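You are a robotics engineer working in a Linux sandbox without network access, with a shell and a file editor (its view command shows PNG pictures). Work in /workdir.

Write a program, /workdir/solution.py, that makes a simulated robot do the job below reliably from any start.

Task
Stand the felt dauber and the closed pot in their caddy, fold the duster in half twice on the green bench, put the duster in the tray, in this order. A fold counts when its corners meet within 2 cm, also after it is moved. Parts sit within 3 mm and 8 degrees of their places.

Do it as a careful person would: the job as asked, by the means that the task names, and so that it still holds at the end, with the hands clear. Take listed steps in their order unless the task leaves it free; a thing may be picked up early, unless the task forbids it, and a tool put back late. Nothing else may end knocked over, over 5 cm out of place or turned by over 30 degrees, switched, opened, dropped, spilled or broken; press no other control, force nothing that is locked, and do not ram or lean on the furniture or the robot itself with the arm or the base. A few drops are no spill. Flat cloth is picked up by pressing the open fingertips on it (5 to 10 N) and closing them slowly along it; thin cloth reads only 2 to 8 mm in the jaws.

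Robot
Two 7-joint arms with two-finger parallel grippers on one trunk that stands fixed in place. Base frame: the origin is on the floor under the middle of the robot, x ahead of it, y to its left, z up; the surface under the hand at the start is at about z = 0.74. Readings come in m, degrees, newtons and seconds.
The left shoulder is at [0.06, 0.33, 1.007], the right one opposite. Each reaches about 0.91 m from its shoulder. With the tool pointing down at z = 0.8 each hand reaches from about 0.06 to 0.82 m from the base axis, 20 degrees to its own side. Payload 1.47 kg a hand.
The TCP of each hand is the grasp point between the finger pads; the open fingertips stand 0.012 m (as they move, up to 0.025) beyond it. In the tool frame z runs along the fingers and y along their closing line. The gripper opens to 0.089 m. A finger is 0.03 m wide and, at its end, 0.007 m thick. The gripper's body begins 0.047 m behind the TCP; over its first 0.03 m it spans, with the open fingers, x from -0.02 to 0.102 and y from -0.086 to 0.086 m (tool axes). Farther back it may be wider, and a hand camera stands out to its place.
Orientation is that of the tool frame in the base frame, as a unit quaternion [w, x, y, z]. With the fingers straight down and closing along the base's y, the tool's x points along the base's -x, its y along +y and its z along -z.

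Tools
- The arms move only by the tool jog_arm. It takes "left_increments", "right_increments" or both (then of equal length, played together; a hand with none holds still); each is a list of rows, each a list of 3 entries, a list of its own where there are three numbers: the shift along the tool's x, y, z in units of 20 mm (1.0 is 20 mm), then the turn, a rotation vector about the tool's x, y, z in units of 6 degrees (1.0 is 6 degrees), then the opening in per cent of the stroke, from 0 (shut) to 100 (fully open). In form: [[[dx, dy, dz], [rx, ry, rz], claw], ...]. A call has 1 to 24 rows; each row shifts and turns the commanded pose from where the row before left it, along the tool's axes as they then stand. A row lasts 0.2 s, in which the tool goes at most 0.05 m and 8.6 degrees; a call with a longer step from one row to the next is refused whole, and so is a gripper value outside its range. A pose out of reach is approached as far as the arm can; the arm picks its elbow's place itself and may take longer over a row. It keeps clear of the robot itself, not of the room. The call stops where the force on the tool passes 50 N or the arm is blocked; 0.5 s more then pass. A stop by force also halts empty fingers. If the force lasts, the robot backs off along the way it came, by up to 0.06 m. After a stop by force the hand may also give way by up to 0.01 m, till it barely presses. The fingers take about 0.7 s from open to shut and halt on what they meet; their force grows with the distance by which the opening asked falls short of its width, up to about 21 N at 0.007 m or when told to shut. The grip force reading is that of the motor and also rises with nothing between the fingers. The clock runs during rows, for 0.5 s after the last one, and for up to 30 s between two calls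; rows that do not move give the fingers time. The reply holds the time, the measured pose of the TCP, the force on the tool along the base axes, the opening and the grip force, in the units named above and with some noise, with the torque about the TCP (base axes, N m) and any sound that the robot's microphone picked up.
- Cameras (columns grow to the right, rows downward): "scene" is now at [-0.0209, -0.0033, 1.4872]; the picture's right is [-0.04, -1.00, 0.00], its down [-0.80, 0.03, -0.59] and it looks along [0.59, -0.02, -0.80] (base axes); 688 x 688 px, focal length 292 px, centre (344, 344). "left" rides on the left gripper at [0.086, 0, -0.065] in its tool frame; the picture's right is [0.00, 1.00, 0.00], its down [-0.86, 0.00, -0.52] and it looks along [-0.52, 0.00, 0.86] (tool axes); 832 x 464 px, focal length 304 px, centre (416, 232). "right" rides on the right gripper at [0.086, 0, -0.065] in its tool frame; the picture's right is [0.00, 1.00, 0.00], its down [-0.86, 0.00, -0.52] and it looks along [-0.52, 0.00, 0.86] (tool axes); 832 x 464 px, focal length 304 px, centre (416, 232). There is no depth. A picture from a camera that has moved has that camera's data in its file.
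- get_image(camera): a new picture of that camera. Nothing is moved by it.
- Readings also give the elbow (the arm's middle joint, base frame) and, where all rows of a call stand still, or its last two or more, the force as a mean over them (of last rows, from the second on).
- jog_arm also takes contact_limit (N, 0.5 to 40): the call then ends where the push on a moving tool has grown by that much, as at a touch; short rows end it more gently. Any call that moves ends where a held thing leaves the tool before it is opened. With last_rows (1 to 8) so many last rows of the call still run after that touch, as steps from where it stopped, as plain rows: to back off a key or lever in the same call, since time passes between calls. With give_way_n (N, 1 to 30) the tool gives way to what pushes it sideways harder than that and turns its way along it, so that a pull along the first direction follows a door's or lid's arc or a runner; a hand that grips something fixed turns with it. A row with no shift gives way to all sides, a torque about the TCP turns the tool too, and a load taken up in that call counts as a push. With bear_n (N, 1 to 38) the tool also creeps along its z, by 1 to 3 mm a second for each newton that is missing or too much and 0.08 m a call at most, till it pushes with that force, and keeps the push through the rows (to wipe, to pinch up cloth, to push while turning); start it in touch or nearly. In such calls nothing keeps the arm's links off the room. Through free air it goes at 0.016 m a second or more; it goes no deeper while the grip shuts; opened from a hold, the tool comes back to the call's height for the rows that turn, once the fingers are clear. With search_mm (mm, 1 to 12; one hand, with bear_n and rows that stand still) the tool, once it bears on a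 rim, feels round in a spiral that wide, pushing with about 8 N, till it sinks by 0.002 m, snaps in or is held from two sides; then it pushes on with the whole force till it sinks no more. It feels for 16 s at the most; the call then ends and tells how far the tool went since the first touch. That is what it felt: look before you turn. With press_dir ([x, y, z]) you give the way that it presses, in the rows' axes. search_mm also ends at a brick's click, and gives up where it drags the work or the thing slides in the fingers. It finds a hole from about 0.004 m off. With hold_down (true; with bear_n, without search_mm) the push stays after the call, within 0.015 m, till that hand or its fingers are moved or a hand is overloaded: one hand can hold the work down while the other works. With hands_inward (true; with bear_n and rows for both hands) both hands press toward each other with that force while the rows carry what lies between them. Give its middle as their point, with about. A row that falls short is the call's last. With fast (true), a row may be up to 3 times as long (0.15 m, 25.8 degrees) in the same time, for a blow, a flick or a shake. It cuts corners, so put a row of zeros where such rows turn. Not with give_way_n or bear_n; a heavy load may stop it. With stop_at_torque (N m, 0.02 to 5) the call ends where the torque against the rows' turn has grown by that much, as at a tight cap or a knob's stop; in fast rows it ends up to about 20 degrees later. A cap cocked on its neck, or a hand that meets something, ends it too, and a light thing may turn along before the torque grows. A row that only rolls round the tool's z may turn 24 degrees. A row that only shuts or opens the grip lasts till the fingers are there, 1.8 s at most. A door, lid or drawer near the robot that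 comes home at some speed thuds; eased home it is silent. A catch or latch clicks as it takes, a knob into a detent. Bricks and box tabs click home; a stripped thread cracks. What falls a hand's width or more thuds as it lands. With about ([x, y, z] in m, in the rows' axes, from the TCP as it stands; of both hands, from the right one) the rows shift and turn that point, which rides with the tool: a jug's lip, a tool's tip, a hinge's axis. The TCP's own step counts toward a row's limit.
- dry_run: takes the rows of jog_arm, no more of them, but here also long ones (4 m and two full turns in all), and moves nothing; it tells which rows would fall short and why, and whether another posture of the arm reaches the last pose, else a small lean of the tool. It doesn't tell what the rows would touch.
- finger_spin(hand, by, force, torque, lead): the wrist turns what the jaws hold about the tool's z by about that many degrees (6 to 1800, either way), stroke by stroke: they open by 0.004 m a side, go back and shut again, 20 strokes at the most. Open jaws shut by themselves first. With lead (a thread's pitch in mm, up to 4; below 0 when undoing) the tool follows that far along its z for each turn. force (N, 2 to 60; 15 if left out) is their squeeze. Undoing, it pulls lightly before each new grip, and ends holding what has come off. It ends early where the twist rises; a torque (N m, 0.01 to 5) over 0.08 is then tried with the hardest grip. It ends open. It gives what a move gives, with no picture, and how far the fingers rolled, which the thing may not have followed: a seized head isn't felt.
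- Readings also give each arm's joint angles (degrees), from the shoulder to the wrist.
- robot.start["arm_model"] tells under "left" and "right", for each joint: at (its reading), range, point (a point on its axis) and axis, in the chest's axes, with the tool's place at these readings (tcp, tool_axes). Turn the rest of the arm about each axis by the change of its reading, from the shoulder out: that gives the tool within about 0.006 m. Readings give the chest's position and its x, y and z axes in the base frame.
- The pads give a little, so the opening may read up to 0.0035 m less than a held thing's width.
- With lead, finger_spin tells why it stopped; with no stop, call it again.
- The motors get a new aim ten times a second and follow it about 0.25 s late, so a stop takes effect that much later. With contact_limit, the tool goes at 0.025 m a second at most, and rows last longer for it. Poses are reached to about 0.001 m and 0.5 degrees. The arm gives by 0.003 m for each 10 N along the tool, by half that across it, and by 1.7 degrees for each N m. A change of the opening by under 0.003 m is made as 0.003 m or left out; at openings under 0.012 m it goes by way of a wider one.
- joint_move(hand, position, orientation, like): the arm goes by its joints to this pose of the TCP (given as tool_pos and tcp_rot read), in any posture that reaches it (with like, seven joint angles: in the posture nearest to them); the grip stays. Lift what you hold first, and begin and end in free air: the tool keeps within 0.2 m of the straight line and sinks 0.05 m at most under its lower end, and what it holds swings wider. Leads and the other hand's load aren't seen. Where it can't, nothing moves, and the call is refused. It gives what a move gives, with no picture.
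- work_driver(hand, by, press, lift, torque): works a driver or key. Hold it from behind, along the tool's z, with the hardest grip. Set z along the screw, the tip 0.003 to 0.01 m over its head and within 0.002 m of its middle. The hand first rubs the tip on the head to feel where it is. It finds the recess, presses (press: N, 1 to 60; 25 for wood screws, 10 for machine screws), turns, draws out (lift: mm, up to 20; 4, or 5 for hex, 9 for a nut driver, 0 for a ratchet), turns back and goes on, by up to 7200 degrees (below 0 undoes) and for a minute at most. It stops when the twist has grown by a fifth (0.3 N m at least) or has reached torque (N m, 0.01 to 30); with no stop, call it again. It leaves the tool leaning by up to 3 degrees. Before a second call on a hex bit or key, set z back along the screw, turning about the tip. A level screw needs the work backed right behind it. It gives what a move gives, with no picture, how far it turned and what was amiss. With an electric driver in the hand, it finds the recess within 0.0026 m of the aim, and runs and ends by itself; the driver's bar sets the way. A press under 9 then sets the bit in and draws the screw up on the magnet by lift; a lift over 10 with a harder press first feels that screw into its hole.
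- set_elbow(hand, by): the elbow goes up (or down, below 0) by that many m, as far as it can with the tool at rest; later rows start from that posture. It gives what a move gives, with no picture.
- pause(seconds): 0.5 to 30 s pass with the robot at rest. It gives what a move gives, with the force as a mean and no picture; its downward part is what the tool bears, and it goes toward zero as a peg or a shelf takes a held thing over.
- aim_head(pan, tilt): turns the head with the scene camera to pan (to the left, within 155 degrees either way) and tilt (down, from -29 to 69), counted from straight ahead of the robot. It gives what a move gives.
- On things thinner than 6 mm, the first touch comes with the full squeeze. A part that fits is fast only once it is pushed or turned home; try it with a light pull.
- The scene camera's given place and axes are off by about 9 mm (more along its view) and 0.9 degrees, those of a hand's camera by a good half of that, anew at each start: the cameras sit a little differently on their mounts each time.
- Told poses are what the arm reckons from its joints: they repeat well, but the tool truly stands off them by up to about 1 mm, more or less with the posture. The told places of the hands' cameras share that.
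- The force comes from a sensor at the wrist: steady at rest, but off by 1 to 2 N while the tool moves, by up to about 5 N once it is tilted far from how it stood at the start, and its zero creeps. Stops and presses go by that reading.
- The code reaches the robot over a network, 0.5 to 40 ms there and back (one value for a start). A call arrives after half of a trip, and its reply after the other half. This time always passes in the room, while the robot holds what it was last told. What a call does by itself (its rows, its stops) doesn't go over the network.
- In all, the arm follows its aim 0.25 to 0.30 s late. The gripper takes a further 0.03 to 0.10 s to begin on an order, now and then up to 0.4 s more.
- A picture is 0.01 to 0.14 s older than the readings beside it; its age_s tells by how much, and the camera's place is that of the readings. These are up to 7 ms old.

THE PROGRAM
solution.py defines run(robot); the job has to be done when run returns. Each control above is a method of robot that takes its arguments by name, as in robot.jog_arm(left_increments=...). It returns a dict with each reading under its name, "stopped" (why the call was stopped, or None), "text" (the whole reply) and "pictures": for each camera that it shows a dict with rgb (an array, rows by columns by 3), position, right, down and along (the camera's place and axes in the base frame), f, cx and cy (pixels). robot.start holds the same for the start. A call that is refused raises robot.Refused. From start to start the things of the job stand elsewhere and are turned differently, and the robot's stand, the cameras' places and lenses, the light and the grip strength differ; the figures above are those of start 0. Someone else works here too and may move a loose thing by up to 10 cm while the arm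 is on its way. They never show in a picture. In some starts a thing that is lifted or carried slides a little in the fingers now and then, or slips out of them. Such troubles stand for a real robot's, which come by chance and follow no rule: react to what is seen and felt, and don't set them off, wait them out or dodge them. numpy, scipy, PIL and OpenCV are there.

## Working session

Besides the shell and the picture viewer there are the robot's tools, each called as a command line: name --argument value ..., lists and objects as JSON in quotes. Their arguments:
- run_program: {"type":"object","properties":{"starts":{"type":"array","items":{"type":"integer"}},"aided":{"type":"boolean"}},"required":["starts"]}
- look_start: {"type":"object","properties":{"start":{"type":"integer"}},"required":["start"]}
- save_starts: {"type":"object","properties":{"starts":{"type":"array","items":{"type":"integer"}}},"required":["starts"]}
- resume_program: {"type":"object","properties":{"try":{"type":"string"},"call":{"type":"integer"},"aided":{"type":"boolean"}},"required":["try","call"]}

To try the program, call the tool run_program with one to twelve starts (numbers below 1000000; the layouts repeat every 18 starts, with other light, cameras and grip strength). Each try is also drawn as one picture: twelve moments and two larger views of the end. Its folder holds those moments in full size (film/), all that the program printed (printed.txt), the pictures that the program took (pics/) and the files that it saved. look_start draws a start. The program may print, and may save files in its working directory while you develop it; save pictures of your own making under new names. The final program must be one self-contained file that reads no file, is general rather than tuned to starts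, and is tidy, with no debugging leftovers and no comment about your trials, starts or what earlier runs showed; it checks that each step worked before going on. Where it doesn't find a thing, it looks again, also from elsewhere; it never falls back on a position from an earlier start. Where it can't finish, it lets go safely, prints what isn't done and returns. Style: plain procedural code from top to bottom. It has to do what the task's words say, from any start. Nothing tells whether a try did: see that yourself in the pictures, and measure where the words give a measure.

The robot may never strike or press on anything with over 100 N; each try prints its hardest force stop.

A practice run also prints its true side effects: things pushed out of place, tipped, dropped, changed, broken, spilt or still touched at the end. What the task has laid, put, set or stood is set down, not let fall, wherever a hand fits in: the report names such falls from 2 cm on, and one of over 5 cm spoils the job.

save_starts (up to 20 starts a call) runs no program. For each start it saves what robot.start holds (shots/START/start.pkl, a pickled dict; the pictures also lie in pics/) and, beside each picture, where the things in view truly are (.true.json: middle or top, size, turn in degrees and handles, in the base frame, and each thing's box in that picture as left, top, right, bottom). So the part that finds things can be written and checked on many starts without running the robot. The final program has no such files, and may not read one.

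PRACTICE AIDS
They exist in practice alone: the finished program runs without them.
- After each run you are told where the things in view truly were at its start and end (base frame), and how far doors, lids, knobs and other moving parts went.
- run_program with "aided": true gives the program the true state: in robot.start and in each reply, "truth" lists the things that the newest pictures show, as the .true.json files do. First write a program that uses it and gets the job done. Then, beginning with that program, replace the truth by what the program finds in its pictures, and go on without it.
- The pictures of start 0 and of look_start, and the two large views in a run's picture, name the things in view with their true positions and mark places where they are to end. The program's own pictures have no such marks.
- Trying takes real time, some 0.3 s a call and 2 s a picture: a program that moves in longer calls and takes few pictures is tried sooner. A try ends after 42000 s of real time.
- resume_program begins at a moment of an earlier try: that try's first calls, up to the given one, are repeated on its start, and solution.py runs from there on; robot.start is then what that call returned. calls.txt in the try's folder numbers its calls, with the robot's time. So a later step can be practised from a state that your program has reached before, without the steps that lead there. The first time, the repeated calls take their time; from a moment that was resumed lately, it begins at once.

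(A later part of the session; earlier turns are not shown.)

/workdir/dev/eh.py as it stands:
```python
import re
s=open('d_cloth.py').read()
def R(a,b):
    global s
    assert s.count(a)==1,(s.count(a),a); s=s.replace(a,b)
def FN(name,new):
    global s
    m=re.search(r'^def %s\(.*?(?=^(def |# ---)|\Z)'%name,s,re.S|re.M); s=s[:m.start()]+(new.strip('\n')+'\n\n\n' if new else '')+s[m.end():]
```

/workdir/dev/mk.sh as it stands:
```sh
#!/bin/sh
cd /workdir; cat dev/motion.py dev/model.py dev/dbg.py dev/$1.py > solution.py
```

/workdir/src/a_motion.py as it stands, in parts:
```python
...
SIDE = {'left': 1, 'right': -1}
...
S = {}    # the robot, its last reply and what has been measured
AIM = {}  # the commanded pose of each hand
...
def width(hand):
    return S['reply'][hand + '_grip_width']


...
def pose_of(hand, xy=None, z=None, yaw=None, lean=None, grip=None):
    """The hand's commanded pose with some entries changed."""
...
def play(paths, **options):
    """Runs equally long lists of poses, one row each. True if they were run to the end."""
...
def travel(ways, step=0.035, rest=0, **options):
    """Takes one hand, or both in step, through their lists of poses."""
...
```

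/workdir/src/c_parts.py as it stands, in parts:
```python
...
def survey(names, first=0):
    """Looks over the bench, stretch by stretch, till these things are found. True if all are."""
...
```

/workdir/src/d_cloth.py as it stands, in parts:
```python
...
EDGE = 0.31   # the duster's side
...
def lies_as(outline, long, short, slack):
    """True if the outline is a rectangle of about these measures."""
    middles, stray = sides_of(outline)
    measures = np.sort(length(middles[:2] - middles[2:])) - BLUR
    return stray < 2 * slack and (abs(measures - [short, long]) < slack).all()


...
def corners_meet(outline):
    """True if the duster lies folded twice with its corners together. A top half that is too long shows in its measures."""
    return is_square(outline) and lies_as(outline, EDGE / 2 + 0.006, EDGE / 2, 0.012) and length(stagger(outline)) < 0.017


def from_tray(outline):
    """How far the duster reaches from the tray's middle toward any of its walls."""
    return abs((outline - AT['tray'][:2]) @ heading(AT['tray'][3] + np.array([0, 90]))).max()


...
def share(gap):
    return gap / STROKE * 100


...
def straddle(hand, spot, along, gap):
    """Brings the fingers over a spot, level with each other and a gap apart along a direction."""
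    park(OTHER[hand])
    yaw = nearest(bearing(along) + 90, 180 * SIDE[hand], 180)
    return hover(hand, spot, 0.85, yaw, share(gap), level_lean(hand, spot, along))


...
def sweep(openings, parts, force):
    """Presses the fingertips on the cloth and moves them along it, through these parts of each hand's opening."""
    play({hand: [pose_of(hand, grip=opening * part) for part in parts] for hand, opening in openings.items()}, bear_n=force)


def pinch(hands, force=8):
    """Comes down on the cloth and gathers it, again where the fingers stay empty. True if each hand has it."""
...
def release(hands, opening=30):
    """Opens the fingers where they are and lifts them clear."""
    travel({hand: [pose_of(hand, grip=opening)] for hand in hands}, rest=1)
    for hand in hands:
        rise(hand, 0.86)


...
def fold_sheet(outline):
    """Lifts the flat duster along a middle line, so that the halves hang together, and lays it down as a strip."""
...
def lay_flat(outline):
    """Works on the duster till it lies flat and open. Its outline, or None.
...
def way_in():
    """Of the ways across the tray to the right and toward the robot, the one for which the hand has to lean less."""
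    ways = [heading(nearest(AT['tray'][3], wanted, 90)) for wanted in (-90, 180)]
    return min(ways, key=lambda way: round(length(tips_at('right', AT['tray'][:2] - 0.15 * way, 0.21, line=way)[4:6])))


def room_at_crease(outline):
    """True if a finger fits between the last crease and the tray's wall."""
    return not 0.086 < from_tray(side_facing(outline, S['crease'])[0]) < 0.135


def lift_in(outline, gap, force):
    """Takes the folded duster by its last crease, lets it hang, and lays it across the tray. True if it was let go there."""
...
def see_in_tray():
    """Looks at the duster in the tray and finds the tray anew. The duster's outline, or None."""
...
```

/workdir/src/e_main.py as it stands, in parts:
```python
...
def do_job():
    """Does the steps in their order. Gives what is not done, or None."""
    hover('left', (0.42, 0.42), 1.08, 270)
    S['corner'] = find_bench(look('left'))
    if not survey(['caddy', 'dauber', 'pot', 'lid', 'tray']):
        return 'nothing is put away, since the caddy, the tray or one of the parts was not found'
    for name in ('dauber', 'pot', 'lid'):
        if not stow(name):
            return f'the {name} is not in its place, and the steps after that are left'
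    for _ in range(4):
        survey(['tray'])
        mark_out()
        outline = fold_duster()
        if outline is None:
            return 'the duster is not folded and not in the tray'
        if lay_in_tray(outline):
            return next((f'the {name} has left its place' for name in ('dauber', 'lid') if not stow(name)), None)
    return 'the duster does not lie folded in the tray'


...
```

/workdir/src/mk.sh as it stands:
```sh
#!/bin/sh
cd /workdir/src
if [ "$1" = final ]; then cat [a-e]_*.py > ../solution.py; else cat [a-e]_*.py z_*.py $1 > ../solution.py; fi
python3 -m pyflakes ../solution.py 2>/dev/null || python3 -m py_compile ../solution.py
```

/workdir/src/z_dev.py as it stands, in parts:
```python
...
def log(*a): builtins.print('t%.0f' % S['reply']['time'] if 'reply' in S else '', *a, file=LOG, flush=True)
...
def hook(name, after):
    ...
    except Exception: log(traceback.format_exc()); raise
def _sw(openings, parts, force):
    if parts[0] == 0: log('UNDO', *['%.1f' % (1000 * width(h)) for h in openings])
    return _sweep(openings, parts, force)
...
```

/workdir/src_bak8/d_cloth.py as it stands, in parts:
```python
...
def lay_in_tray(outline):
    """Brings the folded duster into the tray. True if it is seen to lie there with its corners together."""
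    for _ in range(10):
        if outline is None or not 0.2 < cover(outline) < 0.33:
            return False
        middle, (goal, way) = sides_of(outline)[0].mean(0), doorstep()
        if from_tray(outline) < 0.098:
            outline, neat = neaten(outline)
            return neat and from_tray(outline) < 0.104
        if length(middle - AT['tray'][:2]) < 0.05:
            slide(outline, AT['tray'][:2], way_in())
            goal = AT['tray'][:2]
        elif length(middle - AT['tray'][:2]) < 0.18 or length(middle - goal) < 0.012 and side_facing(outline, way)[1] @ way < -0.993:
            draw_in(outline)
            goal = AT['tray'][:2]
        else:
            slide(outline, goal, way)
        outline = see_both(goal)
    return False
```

```bash
cd /workdir/src; cat ../dev/eh.py - > e.py <<'E'

FN('sweep','''
def gather(hands, force):
    """Presses the fingertips on the cloth and shuts them along it."""
    parts = np.r_[1, 1, 1, np.linspace(1, 0, 8), 0, 0]
    play({hand: [pose_of(hand, grip=AIM[hand][6] * part) for part in parts] for hand in hands}, bear_n=force)
''')
R("sweep({hand: start[hand][6] for hand in hands}, np.r_[1, 1, 1, np.linspace(1, 0, 8), 0, 0], force)","gather(hands, force)")
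FN('pinch_layers','''
def pinch_layers(hands, force):
    """Pinches folded cloth, anew where a flat crest props the fingers apart. True if the first hand has the inner layers too."""
    if not pinch(hands, force):
        return False
    propped = hands
    for _ in range(3):
        travel({hand: [pose_of(hand, z=AIM[hand][2] + 0.004)] for hand in propped}, rest=3)
        propped = [hand for hand in propped if width(hand) > 0.0075]
        if not propped:
            return width(hands[0]) > 0.0024
        travel({hand: [pose_of(hand, grip=share(width(hand) + 0.013))] for hand in propped}, rest=2)
        gather(propped, force)
    return False
''')
R("def fold_strip(outline, opening):","def fold_strip(outline, opening=55):")
R("""pinch_layers(list(SIDE), 8)):
        return
""","""pinch_layers(list(SIDE), 8)):
        return release(SIDE)
""")
FN('fold_duster','''
def fold_duster():
    """Spreads the duster and folds it twice, starting over where a step has gone wrong. Its outline when folded, or None."""
    outline = see_duster(S['patch'])
    for _ in range(12):
        outline = lay_flat(outline)
        if outline is None:
            break
        fold_sheet(outline)
        outline = see_duster(S['patch'])
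        if outline is not None and lies_as(outline, EDGE, EDGE / 2, 0.008):
            fold_strip(outline)
            outline = see_duster(S['patch'] + [-0.06, -0.04], 0.97)
            if corners_meet(outline):
                return outline
    return None
''')
R("def lift_in(outline, gap, force):","def lift_in(outline):")
R("spot, way = edge + (gap / 2 - 0.002) * inward, way_in()","spot, way = edge + 0.016 * inward, way_in()")
R("""straddle('right', spot, inward, gap) and pinch_layers(['right'], force)):
        return False
""","""straddle('right', spot, inward, 0.036) and pinch_layers(['right'], 4)):
        release(['right'])
        return False
""")
FN('lay_in_tray','''
def lay_in_tray(outline):
    """Lays the folded duster into the tray, again if it misses. True if it is seen to lie there with its corners together."""
    for _ in range(3):
        outline = see_in_tray() if lift_in(outline) else see_duster(outline.mean(0), 0.97)
        if not corners_meet(outline):
            break
        if from_tray(outline) < 0.1:
            return True
        if not room_at_crease(outline):
            break
    return False
''')
open('d_cloth.py','w').write(s.rstrip('\n')+'\n')
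E
python3 e.py; rm e.py; sed -i 's/for _ in range(4):\n        survey/X/' e_main.py; python3 - <<'E'
s=open('/workdir/src/e_main.py').read(); s=s.replace("for _ in range(4):\n        survey(['tray'])","for _ in range(10):\n        survey(['tray'])"); open('/workdir/src/e_main.py','w').write(s)
s=open('/workdir/src/z_dev.py').read(); s=s[:s.index('def _sw(')]+'''hook('pinch_layers', lambda r, hands, f: log('HELD' if r else 'UNDO', *['%.1f' % (1000 * width(h)) for h in hands]))
hook('gather', lambda r, hands, f: log(' gather', *['%s%.1f' % (h[0], 1000 * width(h)) for h in hands]))
'''; open('/workdir/src/z_dev.py','w').write(s)
E
cat > ../dev/b5.py <<'E'
class Over(Exception): pass
_sd = see_duster
def see_duster(*a):
    if S['reply']['time'] > 2000: raise Over
    return _sd(*a)
_fs = fold_strip
def fold_strip(o):
    S['n'] = S.get('n', int(o[0, 0] * 1e6)) + 1; op = (55, 59, 63)[S['n'] % 3]; log('OPEN%d' % op)
    return _fs(o, op)
_dj = do_job
def do_job():
    try: return _dj()
    except Over: return 'time'
E
sh mk.sh ../dev/b5.py
```

```text
(no output)
```

run_program --starts '[238,239,240,241,242,243,244,245,246,247,248,249]' --aided true

```text
start 238: the program ran to its end; ended at 2020 s after 1023 calls; force stops 0; side effects: none; picture: runs/162_start238/film.png
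truly, at the start (base frame, m): caddy middle [0.517, -0.281, 0.748], turned -90.0 degrees; turned pot middle [0.507, -0.072, 0.759], turned 168.0 degrees; turned lid middle [0.422, -0.22, 0.756], turned -19.0 degrees; felt dauber middle [0.38, -0.343, 0.767], turned 67.0 degrees; duster middle [0.518, 0.072, 0.76], its own corners [[0.546, 0.123, 0.741], [0.608, 0.043, 0.754], [0.413, 0.011, 0.741], [0.496, 0.153, 0.742]], 26% lying open; green bench top [0.69, -0.37, 0.74], turned 180.0 degrees; tray top [0.699, -0.223, 0.745], turned -75.0 degrees; maple pillar middle [0.462, -0.423, 0.822], turned -90.0 degrees; maple pillar middle [0.462, -0.471, 0.822], turned -90.0 degrees; red candle middle [0.408, -0.423, 0.78], turned -90.0 degrees; red candle middle [0.408, -0.471, 0.78], turned -90.0 degrees; maple pillar middle [0.462, -0.519, 0.822], turned -90.0 degrees; red candle middle [0.408, -0.519, 0.78], turned -90.0 degrees; maple pillar middle [0.462, -0.567, 0.822], turned -90.0 degrees; pillar rack middle [0.435, -0.495, 0.752], turned -90.0 degrees; red tape gun middle [0.554, 0.4, 0.769], turned 0.0 degrees
truly, at the end (base frame, m): caddy middle [0.519, -0.28, 0.748], turned -90.0 degrees; turned pot middle [0.519, -0.252, 0.763], turned 167.0 degrees; turned lid middle [0.52, -0.252, 0.79], turned -19.0 degrees; felt dauber middle [0.518, -0.323, 0.771], turned 67.0 degrees; duster middle [0.442, 0.047, 0.745], its own corners [[0.522, 0.134, 0.741], [0.519, 0.13, 0.742], [0.495, 0.119, 0.741], [0.484, 0.12, 0.741]], 27% lying open; green bench top [0.69, -0.37, 0.74], turned 180.0 degrees; tray top [0.699, -0.223, 0.745], turned -75.0 degrees; maple pillar middle [0.462, -0.567, 0.822], turned -90.0 degrees; maple pillar middle [0.462, -0.519, 0.822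], turned -90.0 degrees; maple pillar middle [0.462, -0.471, 0.822], turned -90.0 degrees; maple pillar middle [0.462, -0.423, 0.822], turned -90.0 degrees; red candle middle [0.408, -0.567, 0.78], turned -90.0 degrees; red candle middle [0.408, -0.519, 0.78], turned -90.0 degrees; turned tree middle [0.408, -0.646, 0.783], turned -90.0 degrees; red candle middle [0.408, -0.471, 0.78], turned -90.0 degrees; turned tree middle [0.408, -0.693, 0.783], turned -90.0 degrees
truly, parts that move: postal carton right bottom flap turns from 90 (shut) to 0 (open) degrees: -0 at the start, -0 to -0 on the way, -0 at the end; postal carton back bottom flap turns from 90 (shut) to 0 (open) degrees: 0 at the start, 0 to 0 on the way, 0 at the end; postal carton right wall turns from 90 (shut) to 0 (open) degrees: 2 at the start, 2 to 2 on the way, 2 at the end; postal carton back wall turns from 90 (shut) to 0 (open) degrees: 178 at the start, 178 to 178 on the way, 178 at the end; postal carton back top flap turns from 90 (shut) to 0 (open) degrees: 0 at the start, 0 to 0 on the way, 0 at the end; postal carton front bottom flap turns from 90 (shut) to 0 (open) degrees: 0 at the start, 0 to 0 on the way, 0 at the end; postal carton left bottom flap turns from 90 (shut) to 0 (open) degrees: 0 at the start, 0 to 0 on the way, 0 at the end; postal carton left wall turns from 90 (shut) to 0 (open) degrees: 2 at the start, 2 to 2 on the way, 2 at the end
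Not done: time.

start 239: the program ran to its end; ended at 2048 s after 1013 calls; force stops 0; side effects: none; picture: runs/162_start239/film.png
truly, at the start (base frame, m): caddy middle [0.511, -0.266, 0.748], turned -82.0 degrees; turned pot middle [0.378, -0.12, 0.759], turned 31.0 degrees; turned lid middle [0.373, -0.261, 0.756], turned -38.0 degrees; felt dauber middle [0.516, -0.116, 0.767], turned -38.0 degrees; duster middle [0.598, 0.041, 0.76], its own corners [[0.625, 0.08, 0.742], [0.69, 0.018, 0.755], [0.502, -0.021, 0.741], [0.567, 0.115, 0.742]], 26% lying open; green bench top [0.69, -0.37, 0.74], turned -180.0 degrees; tray top [0.707, -0.244, 0.745], turned -70.0 degrees; maple pillar middle [0.462, -0.423, 0.822], turned -90.0 degrees; maple pillar middle [0.462, -0.471, 0.822], turned -90.0 degrees; maple pillar middle [0.462, -0.519, 0.822], turned -90.0 degrees; red candle middle [0.408, -0.423, 0.78], turned -90.0 degrees; maple pillar middle [0.462, -0.567, 0.822], turned -90.0 degrees; red candle middle [0.408, -0.471, 0.78], turned -90.0 degrees; red candle middle [0.408, -0.519, 0.78], turned -90.0 degrees; pillar rack middle [0.435, -0.495, 0.752], turned -90.0 degrees; red candle middle [0.408, -0.567, 0.78], turned -90.0 degrees
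truly, at the end (base frame, m): caddy middle [0.511, -0.267, 0.748], turned -83.0 degrees; turned pot middle [0.508, -0.24, 0.763], turned 31.0 degrees; turned lid middle [0.509, -0.24, 0.79], turned -37.0 degrees; felt dauber middle [0.516, -0.31, 0.771], turned -38.0 degrees; duster middle [0.601, 0.091, 0.742], its own corners [[0.541, 0.258, 0.746], [0.743, 0.214, 0.761], [0.73, -0.08, 0.742], [0.515, -0.053, 0.747]], 84% lying open; green bench top [0.69, -0.37, 0.74], turned -180.0 degrees; tray top [0.707, -0.244, 0.745], turned -70.0 degrees; maple pillar middle [0.462, -0.567, 0.822], turned -90.0 degrees; maple pillar middle [0.462, -0.519, 0.822], turned -90.0 degrees; maple pillar middle [0.462, -0.471, 0.822], turned -90.0 degrees; maple pillar middle [0.462, -0.423, 0.822], turned -90.0 degrees; red candle middle [0.408, -0.567, 0.78], turned -90.0 degrees; red candle middle [0.408, -0.519, 0.78], turned -90.0 degrees; turned tree middle [0.408, -0.646, 0.783], turned -90.0 degrees; red candle middle [0.408, -0.471, 0.78], turned -90.0 degrees; turned tree middle [0.408, -0.693, 0.783], turned -90.0 degrees
truly, parts that move: postal carton back bottom flap turns from 90 (shut) to 0 (open) degrees: 0 at the start, 0 to 0 on the way, 0 at the end; postal carton right bottom flap turns from 90 (shut) to 0 (open) degrees: -0 at the start, -0 to -0 on the way, -0 at the end; postal carton back wall turns from 90 (shut) to 0 (open) degrees: 178 at the start, 178 to 178 on the way, 178 at the end; postal carton back top flap turns from 90 (shut) to 0 (open) degrees: 0 at the start, 0 to 0 on the way, 0 at the end; postal carton front bottom flap turns from 90 (shut) to 0 (open) degrees: 0 at the start, 0 to 0 on the way, 0 at the end; postal carton left bottom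 flap turns from 90 (shut) to 0 (open) degrees: 0 at the start, 0 to 0 on the way, 0 at the end; postal carton left wall turns from 90 (shut) to 0 (open) degrees: 2 at the start, 2 to 2 on the way, 2 at the end
Not done: time.

start 240: the program ran to its end; ended at 2024 s after 1006 calls; force stops 0; side effects: none; picture: runs/162_start240/film.png
truly, at the start (base frame, m): caddy middle [0.502, -0.127, 0.748], turned -113.0 degrees; turned pot middle [0.394, -0.167, 0.759], turned 98.0 degrees; turned lid middle [0.402, -0.294, 0.756], turned -164.0 degrees; felt dauber middle [0.409, -0.109, 0.767], turned 7.0 degrees; duster middle [0.532, 0.132, 0.764], its own corners [[0.552, 0.165, 0.74], [0.623, 0.13, 0.757], [0.443, 0.057, 0.742], [0.479, 0.193, 0.741]], 25% lying open; green bench top [0.69, -0.32, 0.74], turned 180.0 degrees; tray top [0.704, -0.176, 0.745], turned -94.0 degrees; maple pillar middle [0.462, -0.373, 0.822], turned -90.0 degrees; maple pillar middle [0.462, -0.421, 0.822], turned -90.0 degrees; red candle middle [0.408, -0.373, 0.78], turned -90.0 degrees; maple pillar middle [0.462, -0.469, 0.822], turned -90.0 degrees; red candle middle [0.408, -0.421, 0.78], turned -90.0 degrees; red candle middle [0.408, -0.469, 0.78], turned -90.0 degrees; maple pillar middle [0.462, -0.517, 0.822], turned -90.0 degrees; pillar rack middle [0.435, -0.445, 0.752], turned -90.0 degrees; red candle middle [0.408, -0.517, 0.78], turned -90.0 degrees
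truly, at the end (base frame, m): caddy middle [0.502, -0.127, 0.748], turned -112.0 degrees; turned pot middle [0.513, -0.1, 0.763], turned 99.0 degrees; turned lid middle [0.512, -0.1, 0.79], turned -165.0 degrees; felt dauber middle [0.485, -0.166, 0.771], turned 8.0 degrees; duster middle [0.527, 0.138, 0.742], its own corners [[0.379, 0.292, 0.741], [0.412, 0.01, 0.741], [0.636, -0.014, 0.751], [0.645, 0.275, 0.742]], 80% lying open; green bench top [0.69, -0.32, 0.74], turned 180.0 degrees; tray top [0.704, -0.176, 0.745], turned -94.0 degrees; maple pillar middle [0.462, -0.517, 0.822], turned -90.0 degrees; maple pillar middle [0.462, -0.469, 0.822], turned -90.0 degrees; maple pillar middle [0.462, -0.421, 0.822], turned -90.0 degrees; turned tree middle [0.408, -0.596, 0.783], turned -90.0 degrees; red candle middle [0.408, -0.517, 0.78], turned -90.0 degrees; turned tree middle [0.408, -0.643, 0.783], turned -90.0 degrees; red candle middle [0.408, -0.469, 0.78], turned -90.0 degrees; fan shaft middle [0.408, -0.784, 0.825], turned -90.0 degrees; maple pillar middle [0.462, -0.373, 0.822], turned -90.0 degrees
truly, parts that move: postal carton right bottom flap turns from 90 (shut) to 0 (open) degrees: -0 at the start, -0 to -0 on the way, -0 at the end; postal carton back bottom flap turns from 90 (shut) to 0 (open) degrees: 0 at the start, 0 to 0 on the way, 0 at the end; postal carton back wall turns from 90 (shut) to 0 (open) degrees: 178 at the start, 178 to 178 on the way, 178 at the end; postal carton right top flap turns from 90 (shut) to 0 (open) degrees: -0 at the start, -0 to -0 on the way, -0 at the end; postal carton back top flap turns from 90 (shut) to 0 (open) degrees: 0 at the start, 0 to 0 on the way, 0 at the end; postal carton front bottom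 flap turns from 90 (shut) to 0 (open) degrees: 0 at the start, 0 to 0 on the way, 0 at the end; postal carton left bottom flap turns from 90 (shut) to 0 (open) degrees: 0 at the start, 0 to 0 on the way, 0 at the end; postal carton left wall turns from 90 (shut) to 0 (open) degrees: 2 at the start, 2 to 2 on the way, 2 at the end
Not done: time.

start 241: the program ran to its end; ended at 2031 s after 993 calls; force stops 0; side effects: none; picture: runs/162_start241/film.png
truly, at the start (base frame, m): caddy middle [0.339, -0.058, 0.748], turned 94.0 degrees; turned pot middle [0.253, -0.005, 0.759], turned 162.0 degrees; turned lid middle [0.343, -0.228, 0.756], turned 124.0 degrees; felt dauber middle [0.246, -0.236, 0.767], turned 8.0 degrees; duster middle [0.428, 0.191, 0.76], its own corners [[0.462, 0.236, 0.741], [0.516, 0.152, 0.756], [0.332, 0.146, 0.741], [0.406, 0.27, 0.742]], 26% lying open; green bench top [0.54, -0.27, 0.74], turned 180.0 degrees; tray top [0.563, -0.161, 0.745], turned -93.0 degrees; maple pillar middle [0.312, -0.323, 0.822], turned -90.0 degrees; maple pillar middle [0.312, -0.371, 0.822], turned -90.0 degrees; maple pillar middle [0.312, -0.419, 0.822], turned -90.0 degrees; tray middle [0.563, -0.161, 0.755], turned -93.0 degrees; red candle middle [0.258, -0.323, 0.78], turned -90.0 degrees; vane wheel middle [0.478, -0.38, 0.763], turned -90.0 degrees; red candle middle [0.258, -0.371, 0.78], turned -90.0 degrees; maple pillar middle [0.312, -0.467, 0.822], turned -90.0 degrees; pillar rack middle [0.285, -0.395, 0.752], turned -90.0 degrees
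truly, at the end (base frame, m): caddy middle [0.339, -0.058, 0.748], turned 94.0 degrees; turned pot middle [0.341, -0.086, 0.763], turned 163.0 degrees; turned lid middle [0.341, -0.086, 0.79], turned 124.0 degrees; felt dauber middle [0.336, -0.015, 0.771], turned 11.0 degrees; duster middle [0.593, 0.215, 0.742], its own corners [[0.767, 0.351, 0.741], [0.684, 0.082, 0.748], [0.419, 0.078, 0.745], [0.463, 0.378, 0.755]], 97% lying open; green bench top [0.54, -0.27, 0.74], turned 180.0 degrees; tray top [0.563, -0.161, 0.745], turned -93.0 degrees; maple pillar middle [0.312, -0.467, 0.822], turned -90.0 degrees; red tape gun middle [0.404, 0.5, 0.769], turned 0.0 degrees; maple pillar middle [0.312, -0.419, 0.822], turned -90.0 degrees; pyramid base middle [0.445, -0.59, 0.755], turned -90.0 degrees; fan shaft middle [0.258, -0.734, 0.825], turned -90.0 degrees; turned tree middle [0.258, -0.546, 0.783], turned -90.0 degrees; turned tree middle [0.258, -0.593, 0.783], turned -90.0 degrees; maple pillar middle [0.312, -0.371, 0.822], turned -90.0 degrees; turned tree middle [0.258, -0.64, 0.783], turned -90.0 degrees
truly, parts that move: postal carton back wall turns from 90 (shut) to 0 (open) degrees: 178 at the start, 178 to 178 on the way, 178 at the end; postal carton back top flap turns from 90 (shut) to 0 (open) degrees: 0 at the start, 0 to 0 on the way, 0 at the end; postal carton back bottom flap turns from 90 (shut) to 0 (open) degrees: 0 at the start, 0 to 0 on the way, 0 at the end; postal carton left wall turns from 90 (shut) to 0 (open) degrees: 2 at the start, 2 to 2 on the way, 2 at the end; postal carton left top flap turns from 90 (shut) to 0 (open) degrees: 0 at the start, 0 to 0 on the way, 0 at the end; postal carton front bottom flap turns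 from 90 (shut) to 0 (open) degrees: 0 at the start, 0 to 0 on the way, 0 at the end
Not done: time.

start 242: the program ran to its end; ended at 2071 s after 1016 calls; force stops 0; side effects: none; picture: runs/162_start242/film.png
truly, at the start (base frame, m): caddy middle [0.556, -0.334, 0.748], turned -90.0 degrees; turned pot middle [0.569, -0.099, 0.759], turned 23.0 degrees; turned lid middle [0.452, -0.361, 0.756], turned -164.0 degrees; felt dauber middle [0.513, -0.217, 0.767], turned -41.0 degrees; duster middle [0.57, 0.064, 0.757], its own corners [[0.614, 0.089, 0.741], [0.664, 0.023, 0.756], [0.46, 0.037, 0.741], [0.566, 0.152, 0.741]], 29% lying open; green bench top [0.74, -0.42, 0.74], turned -180.0 degrees; tray top [0.739, -0.305, 0.745], turned -83.0 degrees; maple pillar middle [0.512, -0.473, 0.822], turned -90.0 degrees; maple pillar middle [0.512, -0.521, 0.822], turned -90.0 degrees; red candle middle [0.458, -0.473, 0.78], turned -90.0 degrees; red candle middle [0.458, -0.521, 0.78], turned -90.0 degrees; maple pillar middle [0.512, -0.569, 0.822], turned -90.0 degrees; red candle middle [0.458, -0.569, 0.78], turned -90.0 degrees; maple pillar middle [0.512, -0.617, 0.822], turned -90.0 degrees; pillar rack middle [0.485, -0.545, 0.752], turned -90.0 degrees; red candle middle [0.458, -0.617, 0.78], turned -90.0 degrees
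truly, at the end (base frame, m): caddy middle [0.557, -0.334, 0.748], turned -90.0 degrees; turned pot middle [0.557, -0.306, 0.763], turned 24.0 degrees; turned lid middle [0.557, -0.306, 0.79], turned -164.0 degrees; felt dauber middle [0.557, -0.376, 0.771], turned -41.0 degrees; duster middle [0.483, -0.003, 0.75], its own corners [[0.468, 0.163, 0.751], [0.598, 0.106, 0.752], [0.526, -0.091, 0.772], [0.441, -0.035, 0.74]], 41% lying open; green bench top [0.74, -0.42, 0.74], turned -180.0 degrees; tray top [0.739, -0.305, 0.745], turned -83.0 degrees; maple pillar middle [0.512, -0.569, 0.822], turned -90.0 degrees; maple pillar middle [0.512, -0.521, 0.822], turned -90.0 degrees; maple pillar middle [0.512, -0.617, 0.822], turned -90.0 degrees; maple pillar middle [0.512, -0.473, 0.822], turned -90.0 degrees; red candle middle [0.458, -0.569, 0.78], turned -90.0 degrees; red candle middle [0.458, -0.521, 0.78], turned -90.0 degrees; red candle middle [0.458, -0.617, 0.78], turned -90.0 degrees; red candle middle [0.458, -0.473, 0.78], turned -90.0 degrees; turned tree middle [0.458, -0.696, 0.783], turned -90.0 degrees
truly, parts that move: postal carton right bottom flap turns from 90 (shut) to 0 (open) degrees: -0 at the start, -0 to -0 on the way, -0 at the end; postal carton back bottom flap turns from 90 (shut) to 0 (open) degrees: 0 at the start, 0 to 0 on the way, 0 at the end; postal carton back wall turns from 90 (shut) to 0 (open) degrees: 178 at the start, 178 to 178 on the way, 178 at the end; postal carton front bottom flap turns from 90 (shut) to 0 (open) degrees: 0 at the start, 0 to 0 on the way, 0 at the end; postal carton right wall turns from 90 (shut) to 0 (open) degrees: 2 at the start, 2 to 2 on the way, 2 at the end; postal carton left bottom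 flap turns from 90 (shut) to 0 (open) degrees: 0 at the start, 0 to 0 on the way, 0 at the end; postal carton left wall turns from 90 (shut) to 0 (open) degrees: 2 at the start, 2 to 2 on the way, 2 at the end; postal carton back top flap turns from 90 (shut) to 0 (open) degrees: 0 at the start, 0 to 0 on the way, 0 at the end
Not done: time.

start 243: the program ran to its end; ended at 2042 s after 987 calls; force stops 0; side effects: none; picture: runs/162_start243/film.png
truly, at the start (base frame, m): caddy middle [0.55, -0.15, 0.748], turned -90.0 degrees; turned pot middle [0.454, -0.072, 0.759], turned 52.0 degrees; turned lid middle [0.629, 0.04, 0.756], turned -150.0 degrees; felt dauber middle [0.463, -0.211, 0.767], turned 125.0 degrees; duster middle [0.57, 0.16, 0.759], its own corners [[0.598, 0.207, 0.743], [0.664, 0.144, 0.766], [0.479, 0.098, 0.741], [0.52, 0.248, 0.743]], 28% lying open; green bench top [0.74, -0.27, 0.74], turned 180.0 degrees; tray top [0.726, -0.149, 0.745], turned -101.0 degrees; maple pillar middle [0.512, -0.323, 0.822], turned -90.0 degrees; maple pillar middle [0.512, -0.371, 0.822], turned -90.0 degrees; red candle middle [0.458, -0.323, 0.78], turned -90.0 degrees; red candle middle [0.458, -0.371, 0.78], turned -90.0 degrees; maple pillar middle [0.512, -0.419, 0.822], turned -90.0 degrees; red candle middle [0.458, -0.419, 0.78], turned -90.0 degrees; maple pillar middle [0.512, -0.467, 0.822], turned -90.0 degrees; pillar rack middle [0.485, -0.395, 0.752], turned -90.0 degrees; red candle middle [0.458, -0.467, 0.78], turned -90.0 degrees
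truly, at the end (base frame, m): caddy middle [0.55, -0.15, 0.748], turned -90.0 degrees; turned pot middle [0.551, -0.122, 0.763], turned 52.0 degrees; turned lid middle [0.552, -0.122, 0.79], turned -149.0 degrees; felt dauber middle [0.55, -0.193, 0.771], turned 125.0 degrees; duster middle [0.538, 0.167, 0.743], its own corners [[0.656, 0.016, 0.741], [0.647, 0.318, 0.751], [0.396, 0.32, 0.748], [0.4, 0.019, 0.757]], 81% lying open; green bench top [0.74, -0.27, 0.74], turned 180.0 degrees; tray top [0.726, -0.149, 0.745], turned -101.0 degrees; fan shaft middle [0.458, -0.734, 0.825], turned -90.0 degrees; maple pillar middle [0.512, -0.467, 0.822], turned -90.0 degrees; turned tree middle [0.458, -0.546, 0.783], turned -90.0 degrees; turned tree middle [0.458, -0.593, 0.783], turned -90.0 degrees; turned tree middle [0.458, -0.64, 0.783], turned -90.0 degrees; maple pillar middle [0.512, -0.419, 0.822], turned -90.0 degrees; red candle middle [0.458, -0.467, 0.78], turned -90.0 degrees; turned tree middle [0.458, -0.687, 0.783], turned -90.0 degrees; red candle middle [0.458, -0.419, 0.78], turned -90.0 degrees
truly, parts that move: postal carton right bottom flap turns from 90 (shut) to 0 (open) degrees: -0 at the start, -0 to -0 on the way, -0 at the end; postal carton back bottom flap turns from 90 (shut) to 0 (open) degrees: 0 at the start, 0 to 0 on the way, 0 at the end; postal carton right wall turns from 90 (shut) to 0 (open) degrees: 2 at the start, 2 to 2 on the way, 2 at the end; postal carton back wall turns from 90 (shut) to 0 (open) degrees: 178 at the start, 178 to 178 on the way, 178 at the end; postal carton back top flap turns from 90 (shut) to 0 (open) degrees: 0 at the start, 0 to 0 on the way, 0 at the end; postal carton front bottom flap turns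 from 90 (shut) to 0 (open) degrees: 0 at the start, 0 to 0 on the way, 0 at the end
Not done: time.

start 244: the program ran to its end; ended at 2021 s after 982 calls; force stops 0; side effects: none; picture: runs/162_start244/film.png
truly, at the start (base frame, m): caddy middle [0.469, -0.256, 0.748], turned -92.0 degrees; turned pot middle [0.392, -0.113, 0.759], turned -137.0 degrees; turned lid middle [0.342, -0.277, 0.756], turned -88.0 degrees; felt dauber middle [0.331, -0.351, 0.767], turned -37.0 degrees; duster middle [0.56, 0.101, 0.76], its own corners [[0.599, 0.137, 0.745], [0.66, 0.079, 0.76], [0.456, 0.049, 0.741], [0.549, 0.181, 0.743]], 28% lying open; green bench top [0.64, -0.37, 0.74], turned 180.0 degrees; tray top [0.647, -0.24, 0.745], turned -88.0 degrees; maple pillar middle [0.412, -0.423, 0.822], turned -90.0 degrees; maple pillar middle [0.412, -0.471, 0.822], turned -90.0 degrees; red candle middle [0.358, -0.423, 0.78], turned -90.0 degrees; maple pillar middle [0.412, -0.519, 0.822], turned -90.0 degrees; red candle middle [0.358, -0.471, 0.78], turned -90.0 degrees; maple pillar middle [0.412, -0.567, 0.822], turned -90.0 degrees; pillar rack middle [0.385, -0.495, 0.752], turned -90.0 degrees; red candle middle [0.358, -0.519, 0.78], turned -90.0 degrees; vane wheel middle [0.578, -0.48, 0.763], turned -90.0 degrees
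truly, at the end (base frame, m): caddy middle [0.47, -0.256, 0.748], turned -92.0 degrees; turned pot middle [0.471, -0.228, 0.763], turned -136.0 degrees; turned lid middle [0.471, -0.228, 0.79], turned -87.0 degrees; felt dauber middle [0.468, -0.299, 0.771], turned -34.0 degrees; duster middle [0.521, 0.058, 0.743], its own corners [[0.411, 0.212, 0.741], [0.396, -0.091, 0.753], [0.642, -0.096, 0.741], [0.624, 0.19, 0.741]], 79% lying open; green bench top [0.64, -0.37, 0.74], turned 180.0 degrees; tray top [0.647, -0.24, 0.745], turned -88.0 degrees; maple pillar middle [0.412, -0.567, 0.822], turned -90.0 degrees; maple pillar middle [0.412, -0.519, 0.822], turned -90.0 degrees; maple pillar middle [0.412, -0.471, 0.822], turned -90.0 degrees; maple pillar middle [0.412, -0.423, 0.822], turned -90.0 degrees; red candle middle [0.358, -0.567, 0.78], turned -90.0 degrees; red candle middle [0.358, -0.519, 0.78], turned -90.0 degrees; turned tree middle [0.358, -0.646, 0.783], turned -90.0 degrees; red candle middle [0.358, -0.471, 0.78], turned -90.0 degrees; postal carton back bottom flap middle [0.391, 0.6, 0.751], turned to 0.0 degrees (shut 90.0, open 0.0)
truly, parts that move: postal carton back bottom flap turns from 90 (shut) to 0 (open) degrees: 0 at the start, 0 to 0 on the way, 0 at the end; postal carton right bottom flap turns from 90 (shut) to 0 (open) degrees: -0 at the start, -0 to -0 on the way, -0 at the end; postal carton back wall turns from 90 (shut) to 0 (open) degrees: 178 at the start, 178 to 178 on the way, 178 at the end; postal carton right wall turns from 90 (shut) to 0 (open) degrees: 2 at the start, 2 to 2 on the way, 2 at the end; postal carton back top flap turns from 90 (shut) to 0 (open) degrees: 0 at the start, 0 to 0 on the way,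 0 at the end; postal carton front bottom flap turns from 90 (shut) to 0 (open) degrees: 0 at the start, 0 to 0 on the way, 0 at the end; postal carton left bottom flap turns from 90 (shut) to 0 (open) degrees: 0 at the start, 0 to 0 on the way, 0 at the end; postal carton left wall turns from 90 (shut) to 0 (open) degrees: 2 at the start, 2 to 2 on the way, 2 at the end
Not done: time.

start 245: the program ran to its end; ended at 2024 s after 952 calls; force stops 0; side effects: none; picture: runs/162_start245/film.png
truly, at the start (base frame, m): caddy middle [0.335, -0.141, 0.748], turned -95.0 degrees; turned pot middle [0.237, -0.301, 0.759], turned 61.0 degrees; turned lid middle [0.231, -0.189, 0.756], turned -128.0 degrees; felt dauber middle [0.345, -0.033, 0.767], turned 106.0 degrees; duster middle [0.373, 0.157, 0.758], its own corners [[0.406, 0.203, 0.741], [0.467, 0.12, 0.763], [0.27, 0.105, 0.741], [0.341, 0.233, 0.741]], 27% lying open; green bench top [0.54, -0.32, 0.74], turned -180.0 degrees; tray top [0.54, -0.164, 0.745], turned -68.0 degrees; vane wheel middle [0.478, -0.43, 0.763], turned -90.0 degrees; maple pillar middle [0.312, -0.373, 0.822], turned -90.0 degrees; maple pillar middle [0.312, -0.421, 0.822], turned -90.0 degrees; tray middle [0.54, -0.164, 0.755], turned -68.0 degrees; maple pillar middle [0.312, -0.469, 0.822], turned -90.0 degrees; maple pillar middle [0.312, -0.517, 0.822], turned -90.0 degrees; candle pyramid leaflet middle [0.729, -0.64, 0.873], turned -90.0 degrees; red candle middle [0.258, -0.373, 0.78], turned -90.0 degrees; pillar rack middle [0.285, -0.445, 0.752], turned -90.0 degrees
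truly, at the end (base frame, m): caddy middle [0.336, -0.141, 0.748], turned -95.0 degrees; turned pot middle [0.34, -0.114, 0.763], turned 61.0 degrees; turned lid middle [0.339, -0.114, 0.79], turned -128.0 degrees; felt dauber middle [0.333, -0.184, 0.771], turned 104.0 degrees; duster middle [0.602, 0.111, 0.75], its own corners [[0.613, 0.297, 0.753], [0.591, 0.049, 0.756], [0.575, 0.021, 0.741], [0.462, 0.17, 0.75]], 40% lying open; green bench top [0.54, -0.32, 0.74], turned -180.0 degrees; tray top [0.54, -0.164, 0.745], turned -68.0 degrees; maple pillar middle [0.312, -0.517, 0.822], turned -90.0 degrees; maple pillar middle [0.312, -0.469, 0.822], turned -90.0 degrees; maple pillar middle [0.312, -0.421, 0.822], turned -90.0 degrees; red tape gun middle [0.404, 0.45, 0.769], turned 0.0 degrees; pyramid base middle [0.445, -0.64, 0.755], turned -90.0 degrees; postal carton right wall middle [0.38, 0.62, 0.744], turned to 2.0 degrees (shut 90.0, open 0.0); postal carton back wall middle [0.38, 0.65, 0.751], turned to 178.0 degrees (shut 90.0, open 0.0); maple pillar middle [0.312, -0.373, 0.822], turned -90.0 degrees; turned tree middle [0.258, -0.596, 0.783], turned -90.0 degrees
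truly, parts that move: postal carton right wall turns from 90 (shut) to 0 (open) degrees: 2 at the start, 2 to 2 on the way, 2 at the end; postal carton back wall turns from 90 (shut) to 0 (open) degrees: 178 at the start, 178 to 178 on the way, 178 at the end; postal carton right top flap turns from 90 (shut) to 0 (open) degrees: -0 at the start, -0 to -0 on the way, -0 at the end; postal carton back top flap turns from 90 (shut) to 0 (open) degrees: 0 at the start, 0 to 0 on the way, 0 at the end; postal carton right bottom flap turns from 90 (shut) to 0 (open) degrees: -0 at the start, -0 to -0 on the way, -0 at the end; postal carton back bottom flap turns from 90 (shut) to 0 (open) degrees: 0 at the start, 0 to 0 on the way, 0 at the end; postal carton left wall turns from 90 (shut) to 0 (open) degrees: 2 at the start, 2 to 2 on the way, 2 at the end; postal carton left top flap turns from 90 (shut) to 0 (open) degrees: 0 at the start, 0 to 0 on the way, 0 at the end
Not done: time.

start 246: the program ran to its end; ended at 496 s after 272 calls; force stops 0; side effects: none; picture: runs/162_start246/film.png
truly, at the start (base frame, m): caddy middle [0.362, -0.191, 0.748], turned -90.0 degrees; turned pot middle [0.374, -0.062, 0.759], turned 154.0 degrees; turned lid middle [0.27, -0.208, 0.756], turned 119.0 degrees; felt dauber middle [0.294, -0.285, 0.767], turned 69.0 degrees; duster middle [0.426, 0.143, 0.76], its own corners [[0.452, 0.2, 0.741], [0.522, 0.138, 0.761], [0.326, 0.075, 0.741], [0.396, 0.222, 0.741]], 27% lying open; green bench top [0.54, -0.32, 0.74], turned 180.0 degrees; tray top [0.554, -0.215, 0.745], turned -93.0 degrees; maple pillar middle [0.312, -0.373, 0.822], turned -90.0 degrees; maple pillar middle [0.312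, -0.421, 0.822], turned -90.0 degrees; maple pillar middle [0.312, -0.469, 0.822], turned -90.0 degrees; red candle middle [0.258, -0.373, 0.78], turned -90.0 degrees; tray middle [0.554, -0.215, 0.755], turned -93.0 degrees; red candle middle [0.258, -0.421, 0.78], turned -90.0 degrees; vane wheel middle [0.478, -0.43, 0.763], turned -90.0 degrees; maple pillar middle [0.312, -0.517, 0.822], turned -90.0 degrees; pillar rack middle [0.285, -0.445, 0.752], turned -90.0 degrees
truly, at the end (base frame, m): caddy middle [0.362, -0.191, 0.748], turned -90.0 degrees; turned pot middle [0.362, -0.163, 0.763], turned 150.0 degrees; turned lid middle [0.362, -0.163, 0.79], turned 124.0 degrees; felt dauber middle [0.363, -0.233, 0.771], turned 70.0 degrees; duster middle [0.561, -0.213, 0.749], its own corners [[0.646, -0.147, 0.75], [0.644, -0.154, 0.75], [0.65, -0.159, 0.746], [0.636, -0.145, 0.747]], 26% lying open; green bench top [0.54, -0.32, 0.74], turned 180.0 degrees; tray top [0.554, -0.215, 0.745], turned -93.0 degrees; maple pillar middle [0.312, -0.517, 0.822], turned -90.0 degrees; maple pillar middle [0.312, -0.469, 0.822], turned -90.0 degrees; maple pillar middle [0.312, -0.421, 0.822], turned -90.0 degrees; red tape gun middle [0.404, 0.45, 0.769], turned 0.0 degrees; pyramid base middle [0.445, -0.64, 0.755], turned -90.0 degrees; postal carton right wall middle [0.38, 0.62, 0.744], turned to 2.0 degrees (shut 90.0, open 0.0); maple pillar middle [0.312, -0.373, 0.822], turned -90.0 degrees; postal carton back wall middle [0.38, 0.65, 0.751], turned to 178.0 degrees (shut 90.0, open 0.0); turned tree middle [0.258, -0.596, 0.783], turned -90.0 degrees
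truly, parts that move: postal carton right wall turns from 90 (shut) to 0 (open) degrees: 2 at the start, 2 to 2 on the way, 2 at the end; postal carton back wall turns from 90 (shut) to 0 (open) degrees: 178 at the start, 178 to 178 on the way, 178 at the end; postal carton back top flap turns from 90 (shut) to 0 (open) degrees: 0 at the start, 0 to 0 on the way, 0 at the end; postal carton right bottom flap turns from 90 (shut) to 0 (open) degrees: -0 at the start, -0 to -0 on the way, -0 at the end; postal carton back bottom flap turns from 90 (shut) to 0 (open) degrees: 0 at the start, 0 to 0 on the way, 0 at the end; postal carton left wall turns from 90 (shut) to 0 (open) degrees: 2 at the start, 2 to 2 on the way, 2 at the end; postal carton left top flap turns from 90 (shut) to 0 (open) degrees: 0 at the start, 0 to 0 on the way, 0 at the end
Done.

start 247: the program ran to its end; ended at 2047 s after 966 calls; force stops 0; side effects: none; picture: runs/162_start247/film.png
truly, at the start (base frame, m): caddy middle [0.362, -0.254, 0.748], turned -96.0 degrees; turned pot middle [0.344, -0.103, 0.759], turned 115.0 degrees; turned lid middle [0.254, -0.158, 0.756], turned -43.0 degrees; felt dauber middle [0.276, -0.243, 0.767], turned -179.0 degrees; duster middle [0.339, 0.118, 0.756], its own corners [[0.386, 0.133, 0.741], [0.436, 0.072, 0.763], [0.235, 0.087, 0.741], [0.288, 0.209, 0.741]], 29% lying open; green bench top [0.54, -0.32, 0.74], turned 180.0 degrees; tray top [0.554, -0.174, 0.745], turned -108.0 degrees; maple pillar middle [0.312, -0.373, 0.822], turned -90.0 degrees; maple pillar middle [0.312, -0.421, 0.822], turned -90.0 degrees; tray middle [0.554, -0.174, 0.755], turned -108.0 degrees; maple pillar middle [0.312,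 -0.469, 0.822], turned -90.0 degrees; red candle middle [0.258, -0.373, 0.78], turned -90.0 degrees; red candle middle [0.258, -0.421, 0.78], turned -90.0 degrees; maple pillar middle [0.312, -0.517, 0.822], turned -90.0 degrees; vane wheel middle [0.478, -0.43, 0.763], turned -90.0 degrees; pillar rack middle [0.285, -0.445, 0.752], turned -90.0 degrees
truly, at the end (base frame, m): caddy middle [0.363, -0.253, 0.748], turned -96.0 degrees; turned pot middle [0.366, -0.225, 0.763], turned 115.0 degrees; turned lid middle [0.366, -0.225, 0.79], turned -43.0 degrees; felt dauber middle [0.358, -0.297, 0.771], turned -180.0 degrees; duster middle [0.572, 0.147, 0.75], its own corners [[0.573, 0.106, 0.744], [0.675, 0.186, 0.741], [0.646, 0.262, 0.769], [0.469, 0.15, 0.749]], 39% lying open; green bench top [0.54, -0.32, 0.74], turned 180.0 degrees; tray top [0.554, -0.174, 0.745], turned -108.0 degrees; maple pillar middle [0.312, -0.517, 0.822], turned -90.0 degrees; maple pillar middle [0.312, -0.469, 0.822], turned -90.0 degrees; maple pillar middle [0.312, -0.421, 0.822], turned -90.0 degrees; red tape gun middle [0.404, 0.45, 0.769], turned 0.0 degrees; pyramid base middle [0.445, -0.64, 0.755], turned -90.0 degrees; maple pillar middle [0.312, -0.373, 0.822], turned -90.0 degrees; postal carton right wall middle [0.38, 0.62, 0.744], turned to 2.0 degrees (shut 90.0, open 0.0); postal carton back wall middle [0.38, 0.65, 0.751], turned to 178.0 degrees (shut 90.0, open 0.0); turned tree middle [0.258, -0.596, 0.783], turned -90.0 degrees
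truly, parts that move: postal carton right wall turns from 90 (shut) to 0 (open) degrees: 2 at the start, 2 to 2 on the way, 2 at the end; postal carton back wall turns from 90 (shut) to 0 (open) degrees: 178 at the start, 178 to 178 on the way, 178 at the end; postal carton back top flap turns from 90 (shut) to 0 (open) degrees: 0 at the start, 0 to 0 on the way, 0 at the end; postal carton back bottom flap turns from 90 (shut) to 0 (open) degrees: 0 at the start, 0 to 0 on the way, 0 at the end; postal carton left wall turns from 90 (shut) to 0 (open) degrees: 2 at the start, 2 to 2 on the way, 2 at the end; postal carton left top flap turns from 90 (shut) to 0 (open) degrees: 0 at the start, 0 to 0 on the way, 0 at the end
Not done: time.

start 248: the program ran to its end; ended at 2015 s after 956 calls; force stops 0; side effects: none; picture: runs/162_start248/film.png
truly, at the start (base frame, m): caddy middle [0.379, -0.198, 0.748], turned -100.0 degrees; turned pot middle [0.334, -0.01, 0.759], turned 93.0 degrees; turned lid middle [0.229, -0.037, 0.756], turned -78.0 degrees; felt dauber middle [0.291, -0.254, 0.767], turned 161.0 degrees; duster middle [0.383, 0.165, 0.756], its own corners [[0.423, 0.178, 0.741], [0.479, 0.126, 0.767], [0.268, 0.14, 0.741], [0.371, 0.252, 0.741]], 28% lying open; green bench top [0.54, -0.27, 0.74], turned 180.0 degrees; tray top [0.576, -0.152, 0.745], turned -98.0 degrees; vane wheel middle [0.478, -0.38, 0.763], turned -90.0 degrees; tray middle [0.576, -0.152, 0.755], turned -98.0 degrees; maple pillar middle [0.312, -0.323, 0.822], turned -90.0 degrees; maple pillar middle [0.312, -0.371, 0.822], turned -90.0 degrees; maple pillar middle [0.312, -0.419, 0.822], turned -90.0 degrees; candle pyramid leaflet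 middle [0.728, -0.59, 0.873], turned -90.0 degrees; maple pillar middle [0.312, -0.467, 0.822], turned -90.0 degrees; red candle middle [0.258, -0.323, 0.78], turned -90.0 degrees; pillar rack middle [0.285, -0.395, 0.752], turned -90.0 degrees
truly, at the end (base frame, m): caddy middle [0.38, -0.198, 0.748], turned -100.0 degrees; turned pot middle [0.385, -0.17, 0.763], turned 89.0 degrees; turned lid middle [0.386, -0.171, 0.79], turned -79.0 degrees; felt dauber middle [0.373, -0.24, 0.771], turned 161.0 degrees; duster middle [0.538, 0.185, 0.744], its own corners [[0.645, 0.02, 0.742], [0.661, 0.313, 0.741], [0.408, 0.354, 0.741], [0.384, 0.061, 0.748]], 81% lying open; green bench top [0.54, -0.27, 0.74], turned 180.0 degrees; tray top [0.576, -0.152, 0.745], turned -98.0 degrees; maple pillar middle [0.312, -0.467, 0.822], turned -90.0 degrees; red tape gun middle [0.404, 0.5, 0.769], turned 0.0 degrees; maple pillar middle [0.312, -0.419, 0.822], turned -90.0 degrees; pyramid base middle [0.445, -0.59, 0.755], turned -90.0 degrees; fan shaft middle [0.258, -0.734, 0.825], turned -90.0 degrees; turned tree middle [0.258, -0.546, 0.783], turned -90.0 degrees; turned tree middle [0.258, -0.593, 0.783], turned -90.0 degrees; maple pillar middle [0.312, -0.371, 0.822], turned -90.0 degrees; turned tree middle [0.258, -0.64, 0.783], turned -90.0 degrees
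truly, parts that move: postal carton back wall turns from 90 (shut) to 0 (open) degrees: 178 at the start, 178 to 178 on the way, 178 at the end; postal carton back top flap turns from 90 (shut) to 0 (open) degrees: 0 at the start, 0 to 0 on the way, 0 at the end; postal carton back bottom flap turns from 90 (shut) to 0 (open) degrees: 0 at the start, 0 to 0 on the way, 0 at the end; postal carton left wall turns from 90 (shut) to 0 (open) degrees: 2 at the start, 2 to 2 on the way, 2 at the end; postal carton left top flap turns from 90 (shut) to 0 (open) degrees: 0 at the start, 0 to 0 on the way, 0 at the end; postal carton front bottom flap turns from 90 (shut) to 0 (open) degrees: 0 at the start, 0 to 0 on the way, 0 at the end
Not done: time.

start 249: the program ran to its end; ended at 2016 s after 989 calls; force stops 0; side effects: none; picture: runs/162_start249/film.png
truly, at the start (base frame, m): caddy middle [0.438, -0.146, 0.748], turned -92.0 degrees; turned pot middle [0.386, 0.039, 0.759], turned -133.0 degrees; turned lid middle [0.35, -0.149, 0.756], turned -88.0 degrees; felt dauber middle [0.357, -0.258, 0.767], turned -164.0 degrees; duster middle [0.46, 0.248, 0.757], its own corners [[0.49, 0.302, 0.741], [0.559, 0.223, 0.763], [0.369, 0.167, 0.741], [0.426, 0.317, 0.741]], 28% lying open; green bench top [0.64, -0.27, 0.74], turned 180.0 degrees; tray top [0.633, -0.104, 0.745], turned -96.0 degrees; maple pillar middle [0.412, -0.323, 0.822], turned -90.0 degrees; maple pillar middle [0.412, -0.371, 0.822], turned -90.0 degrees; maple pillar middle [0.412, -0.419, 0.822], turned -90.0 degrees; red candle middle [0.358, -0.323, 0.78], turned -90.0 degrees; tray middle [0.633, -0.104, 0.755], turned -96.0 degrees; vane wheel middle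 [0.578, -0.38, 0.763], turned -90.0 degrees; red candle middle [0.358, -0.371, 0.78], turned -90.0 degrees; maple pillar middle [0.412, -0.467, 0.822], turned -90.0 degrees; pillar rack middle [0.385, -0.395, 0.752], turned -90.0 degrees
truly, at the end (base frame, m): caddy middle [0.439, -0.145, 0.748], turned -92.0 degrees; turned pot middle [0.441, -0.116, 0.763], turned -133.0 degrees; turned lid middle [0.441, -0.116, 0.79], turned -87.0 degrees; felt dauber middle [0.437, -0.187, 0.771], turned -165.0 degrees; duster middle [0.584, 0.205, 0.743], its own corners [[0.647, 0.354, 0.756], [0.655, 0.063, 0.767], [0.424, 0.064, 0.741], [0.481, 0.36, 0.747]], 79% lying open; green bench top [0.64, -0.27, 0.74], turned 180.0 degrees; tray top [0.633, -0.104, 0.745], turned -96.0 degrees; maple pillar middle [0.412, -0.467, 0.822], turned -90.0 degrees; fan shaft middle [0.358, -0.734, 0.825], turned -90.0 degrees; maple pillar middle [0.412, -0.419, 0.822], turned -90.0 degrees; turned tree middle [0.358, -0.546, 0.783], turned -90.0 degrees; turned tree middle [0.358, -0.593, 0.783], turned -90.0 degrees; turned tree middle [0.358, -0.64, 0.783], turned -90.0 degrees; red candle middle [0.358, -0.467, 0.78], turned -90.0 degrees; maple pillar middle [0.412, -0.371, 0.822], turned -90.0 degrees; turned tree middle [0.358, -0.687, 0.783], turned -90.0 degrees
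truly, parts that move: postal carton back bottom flap turns from 90 (shut) to 0 (open) degrees: 0 at the start, 0 to 0 on the way, 0 at the end; postal carton back wall turns from 90 (shut) to 0 (open) degrees: 178 at the start, 178 to 178 on the way, 178 at the end; postal carton back top flap turns from 90 (shut) to 0 (open) degrees: 0 at the start, 0 to 0 on the way, 0 at the end; postal carton front bottom flap turns from 90 (shut) to 0 (open) degrees: 0 at the start, 0 to 0 on the way, 0 at the end; postal carton left bottom flap turns from 90 (shut) to 0 (open) degrees: 0 at the start, 0 to 0 on the way, 0 at the end
Not done: time.
```

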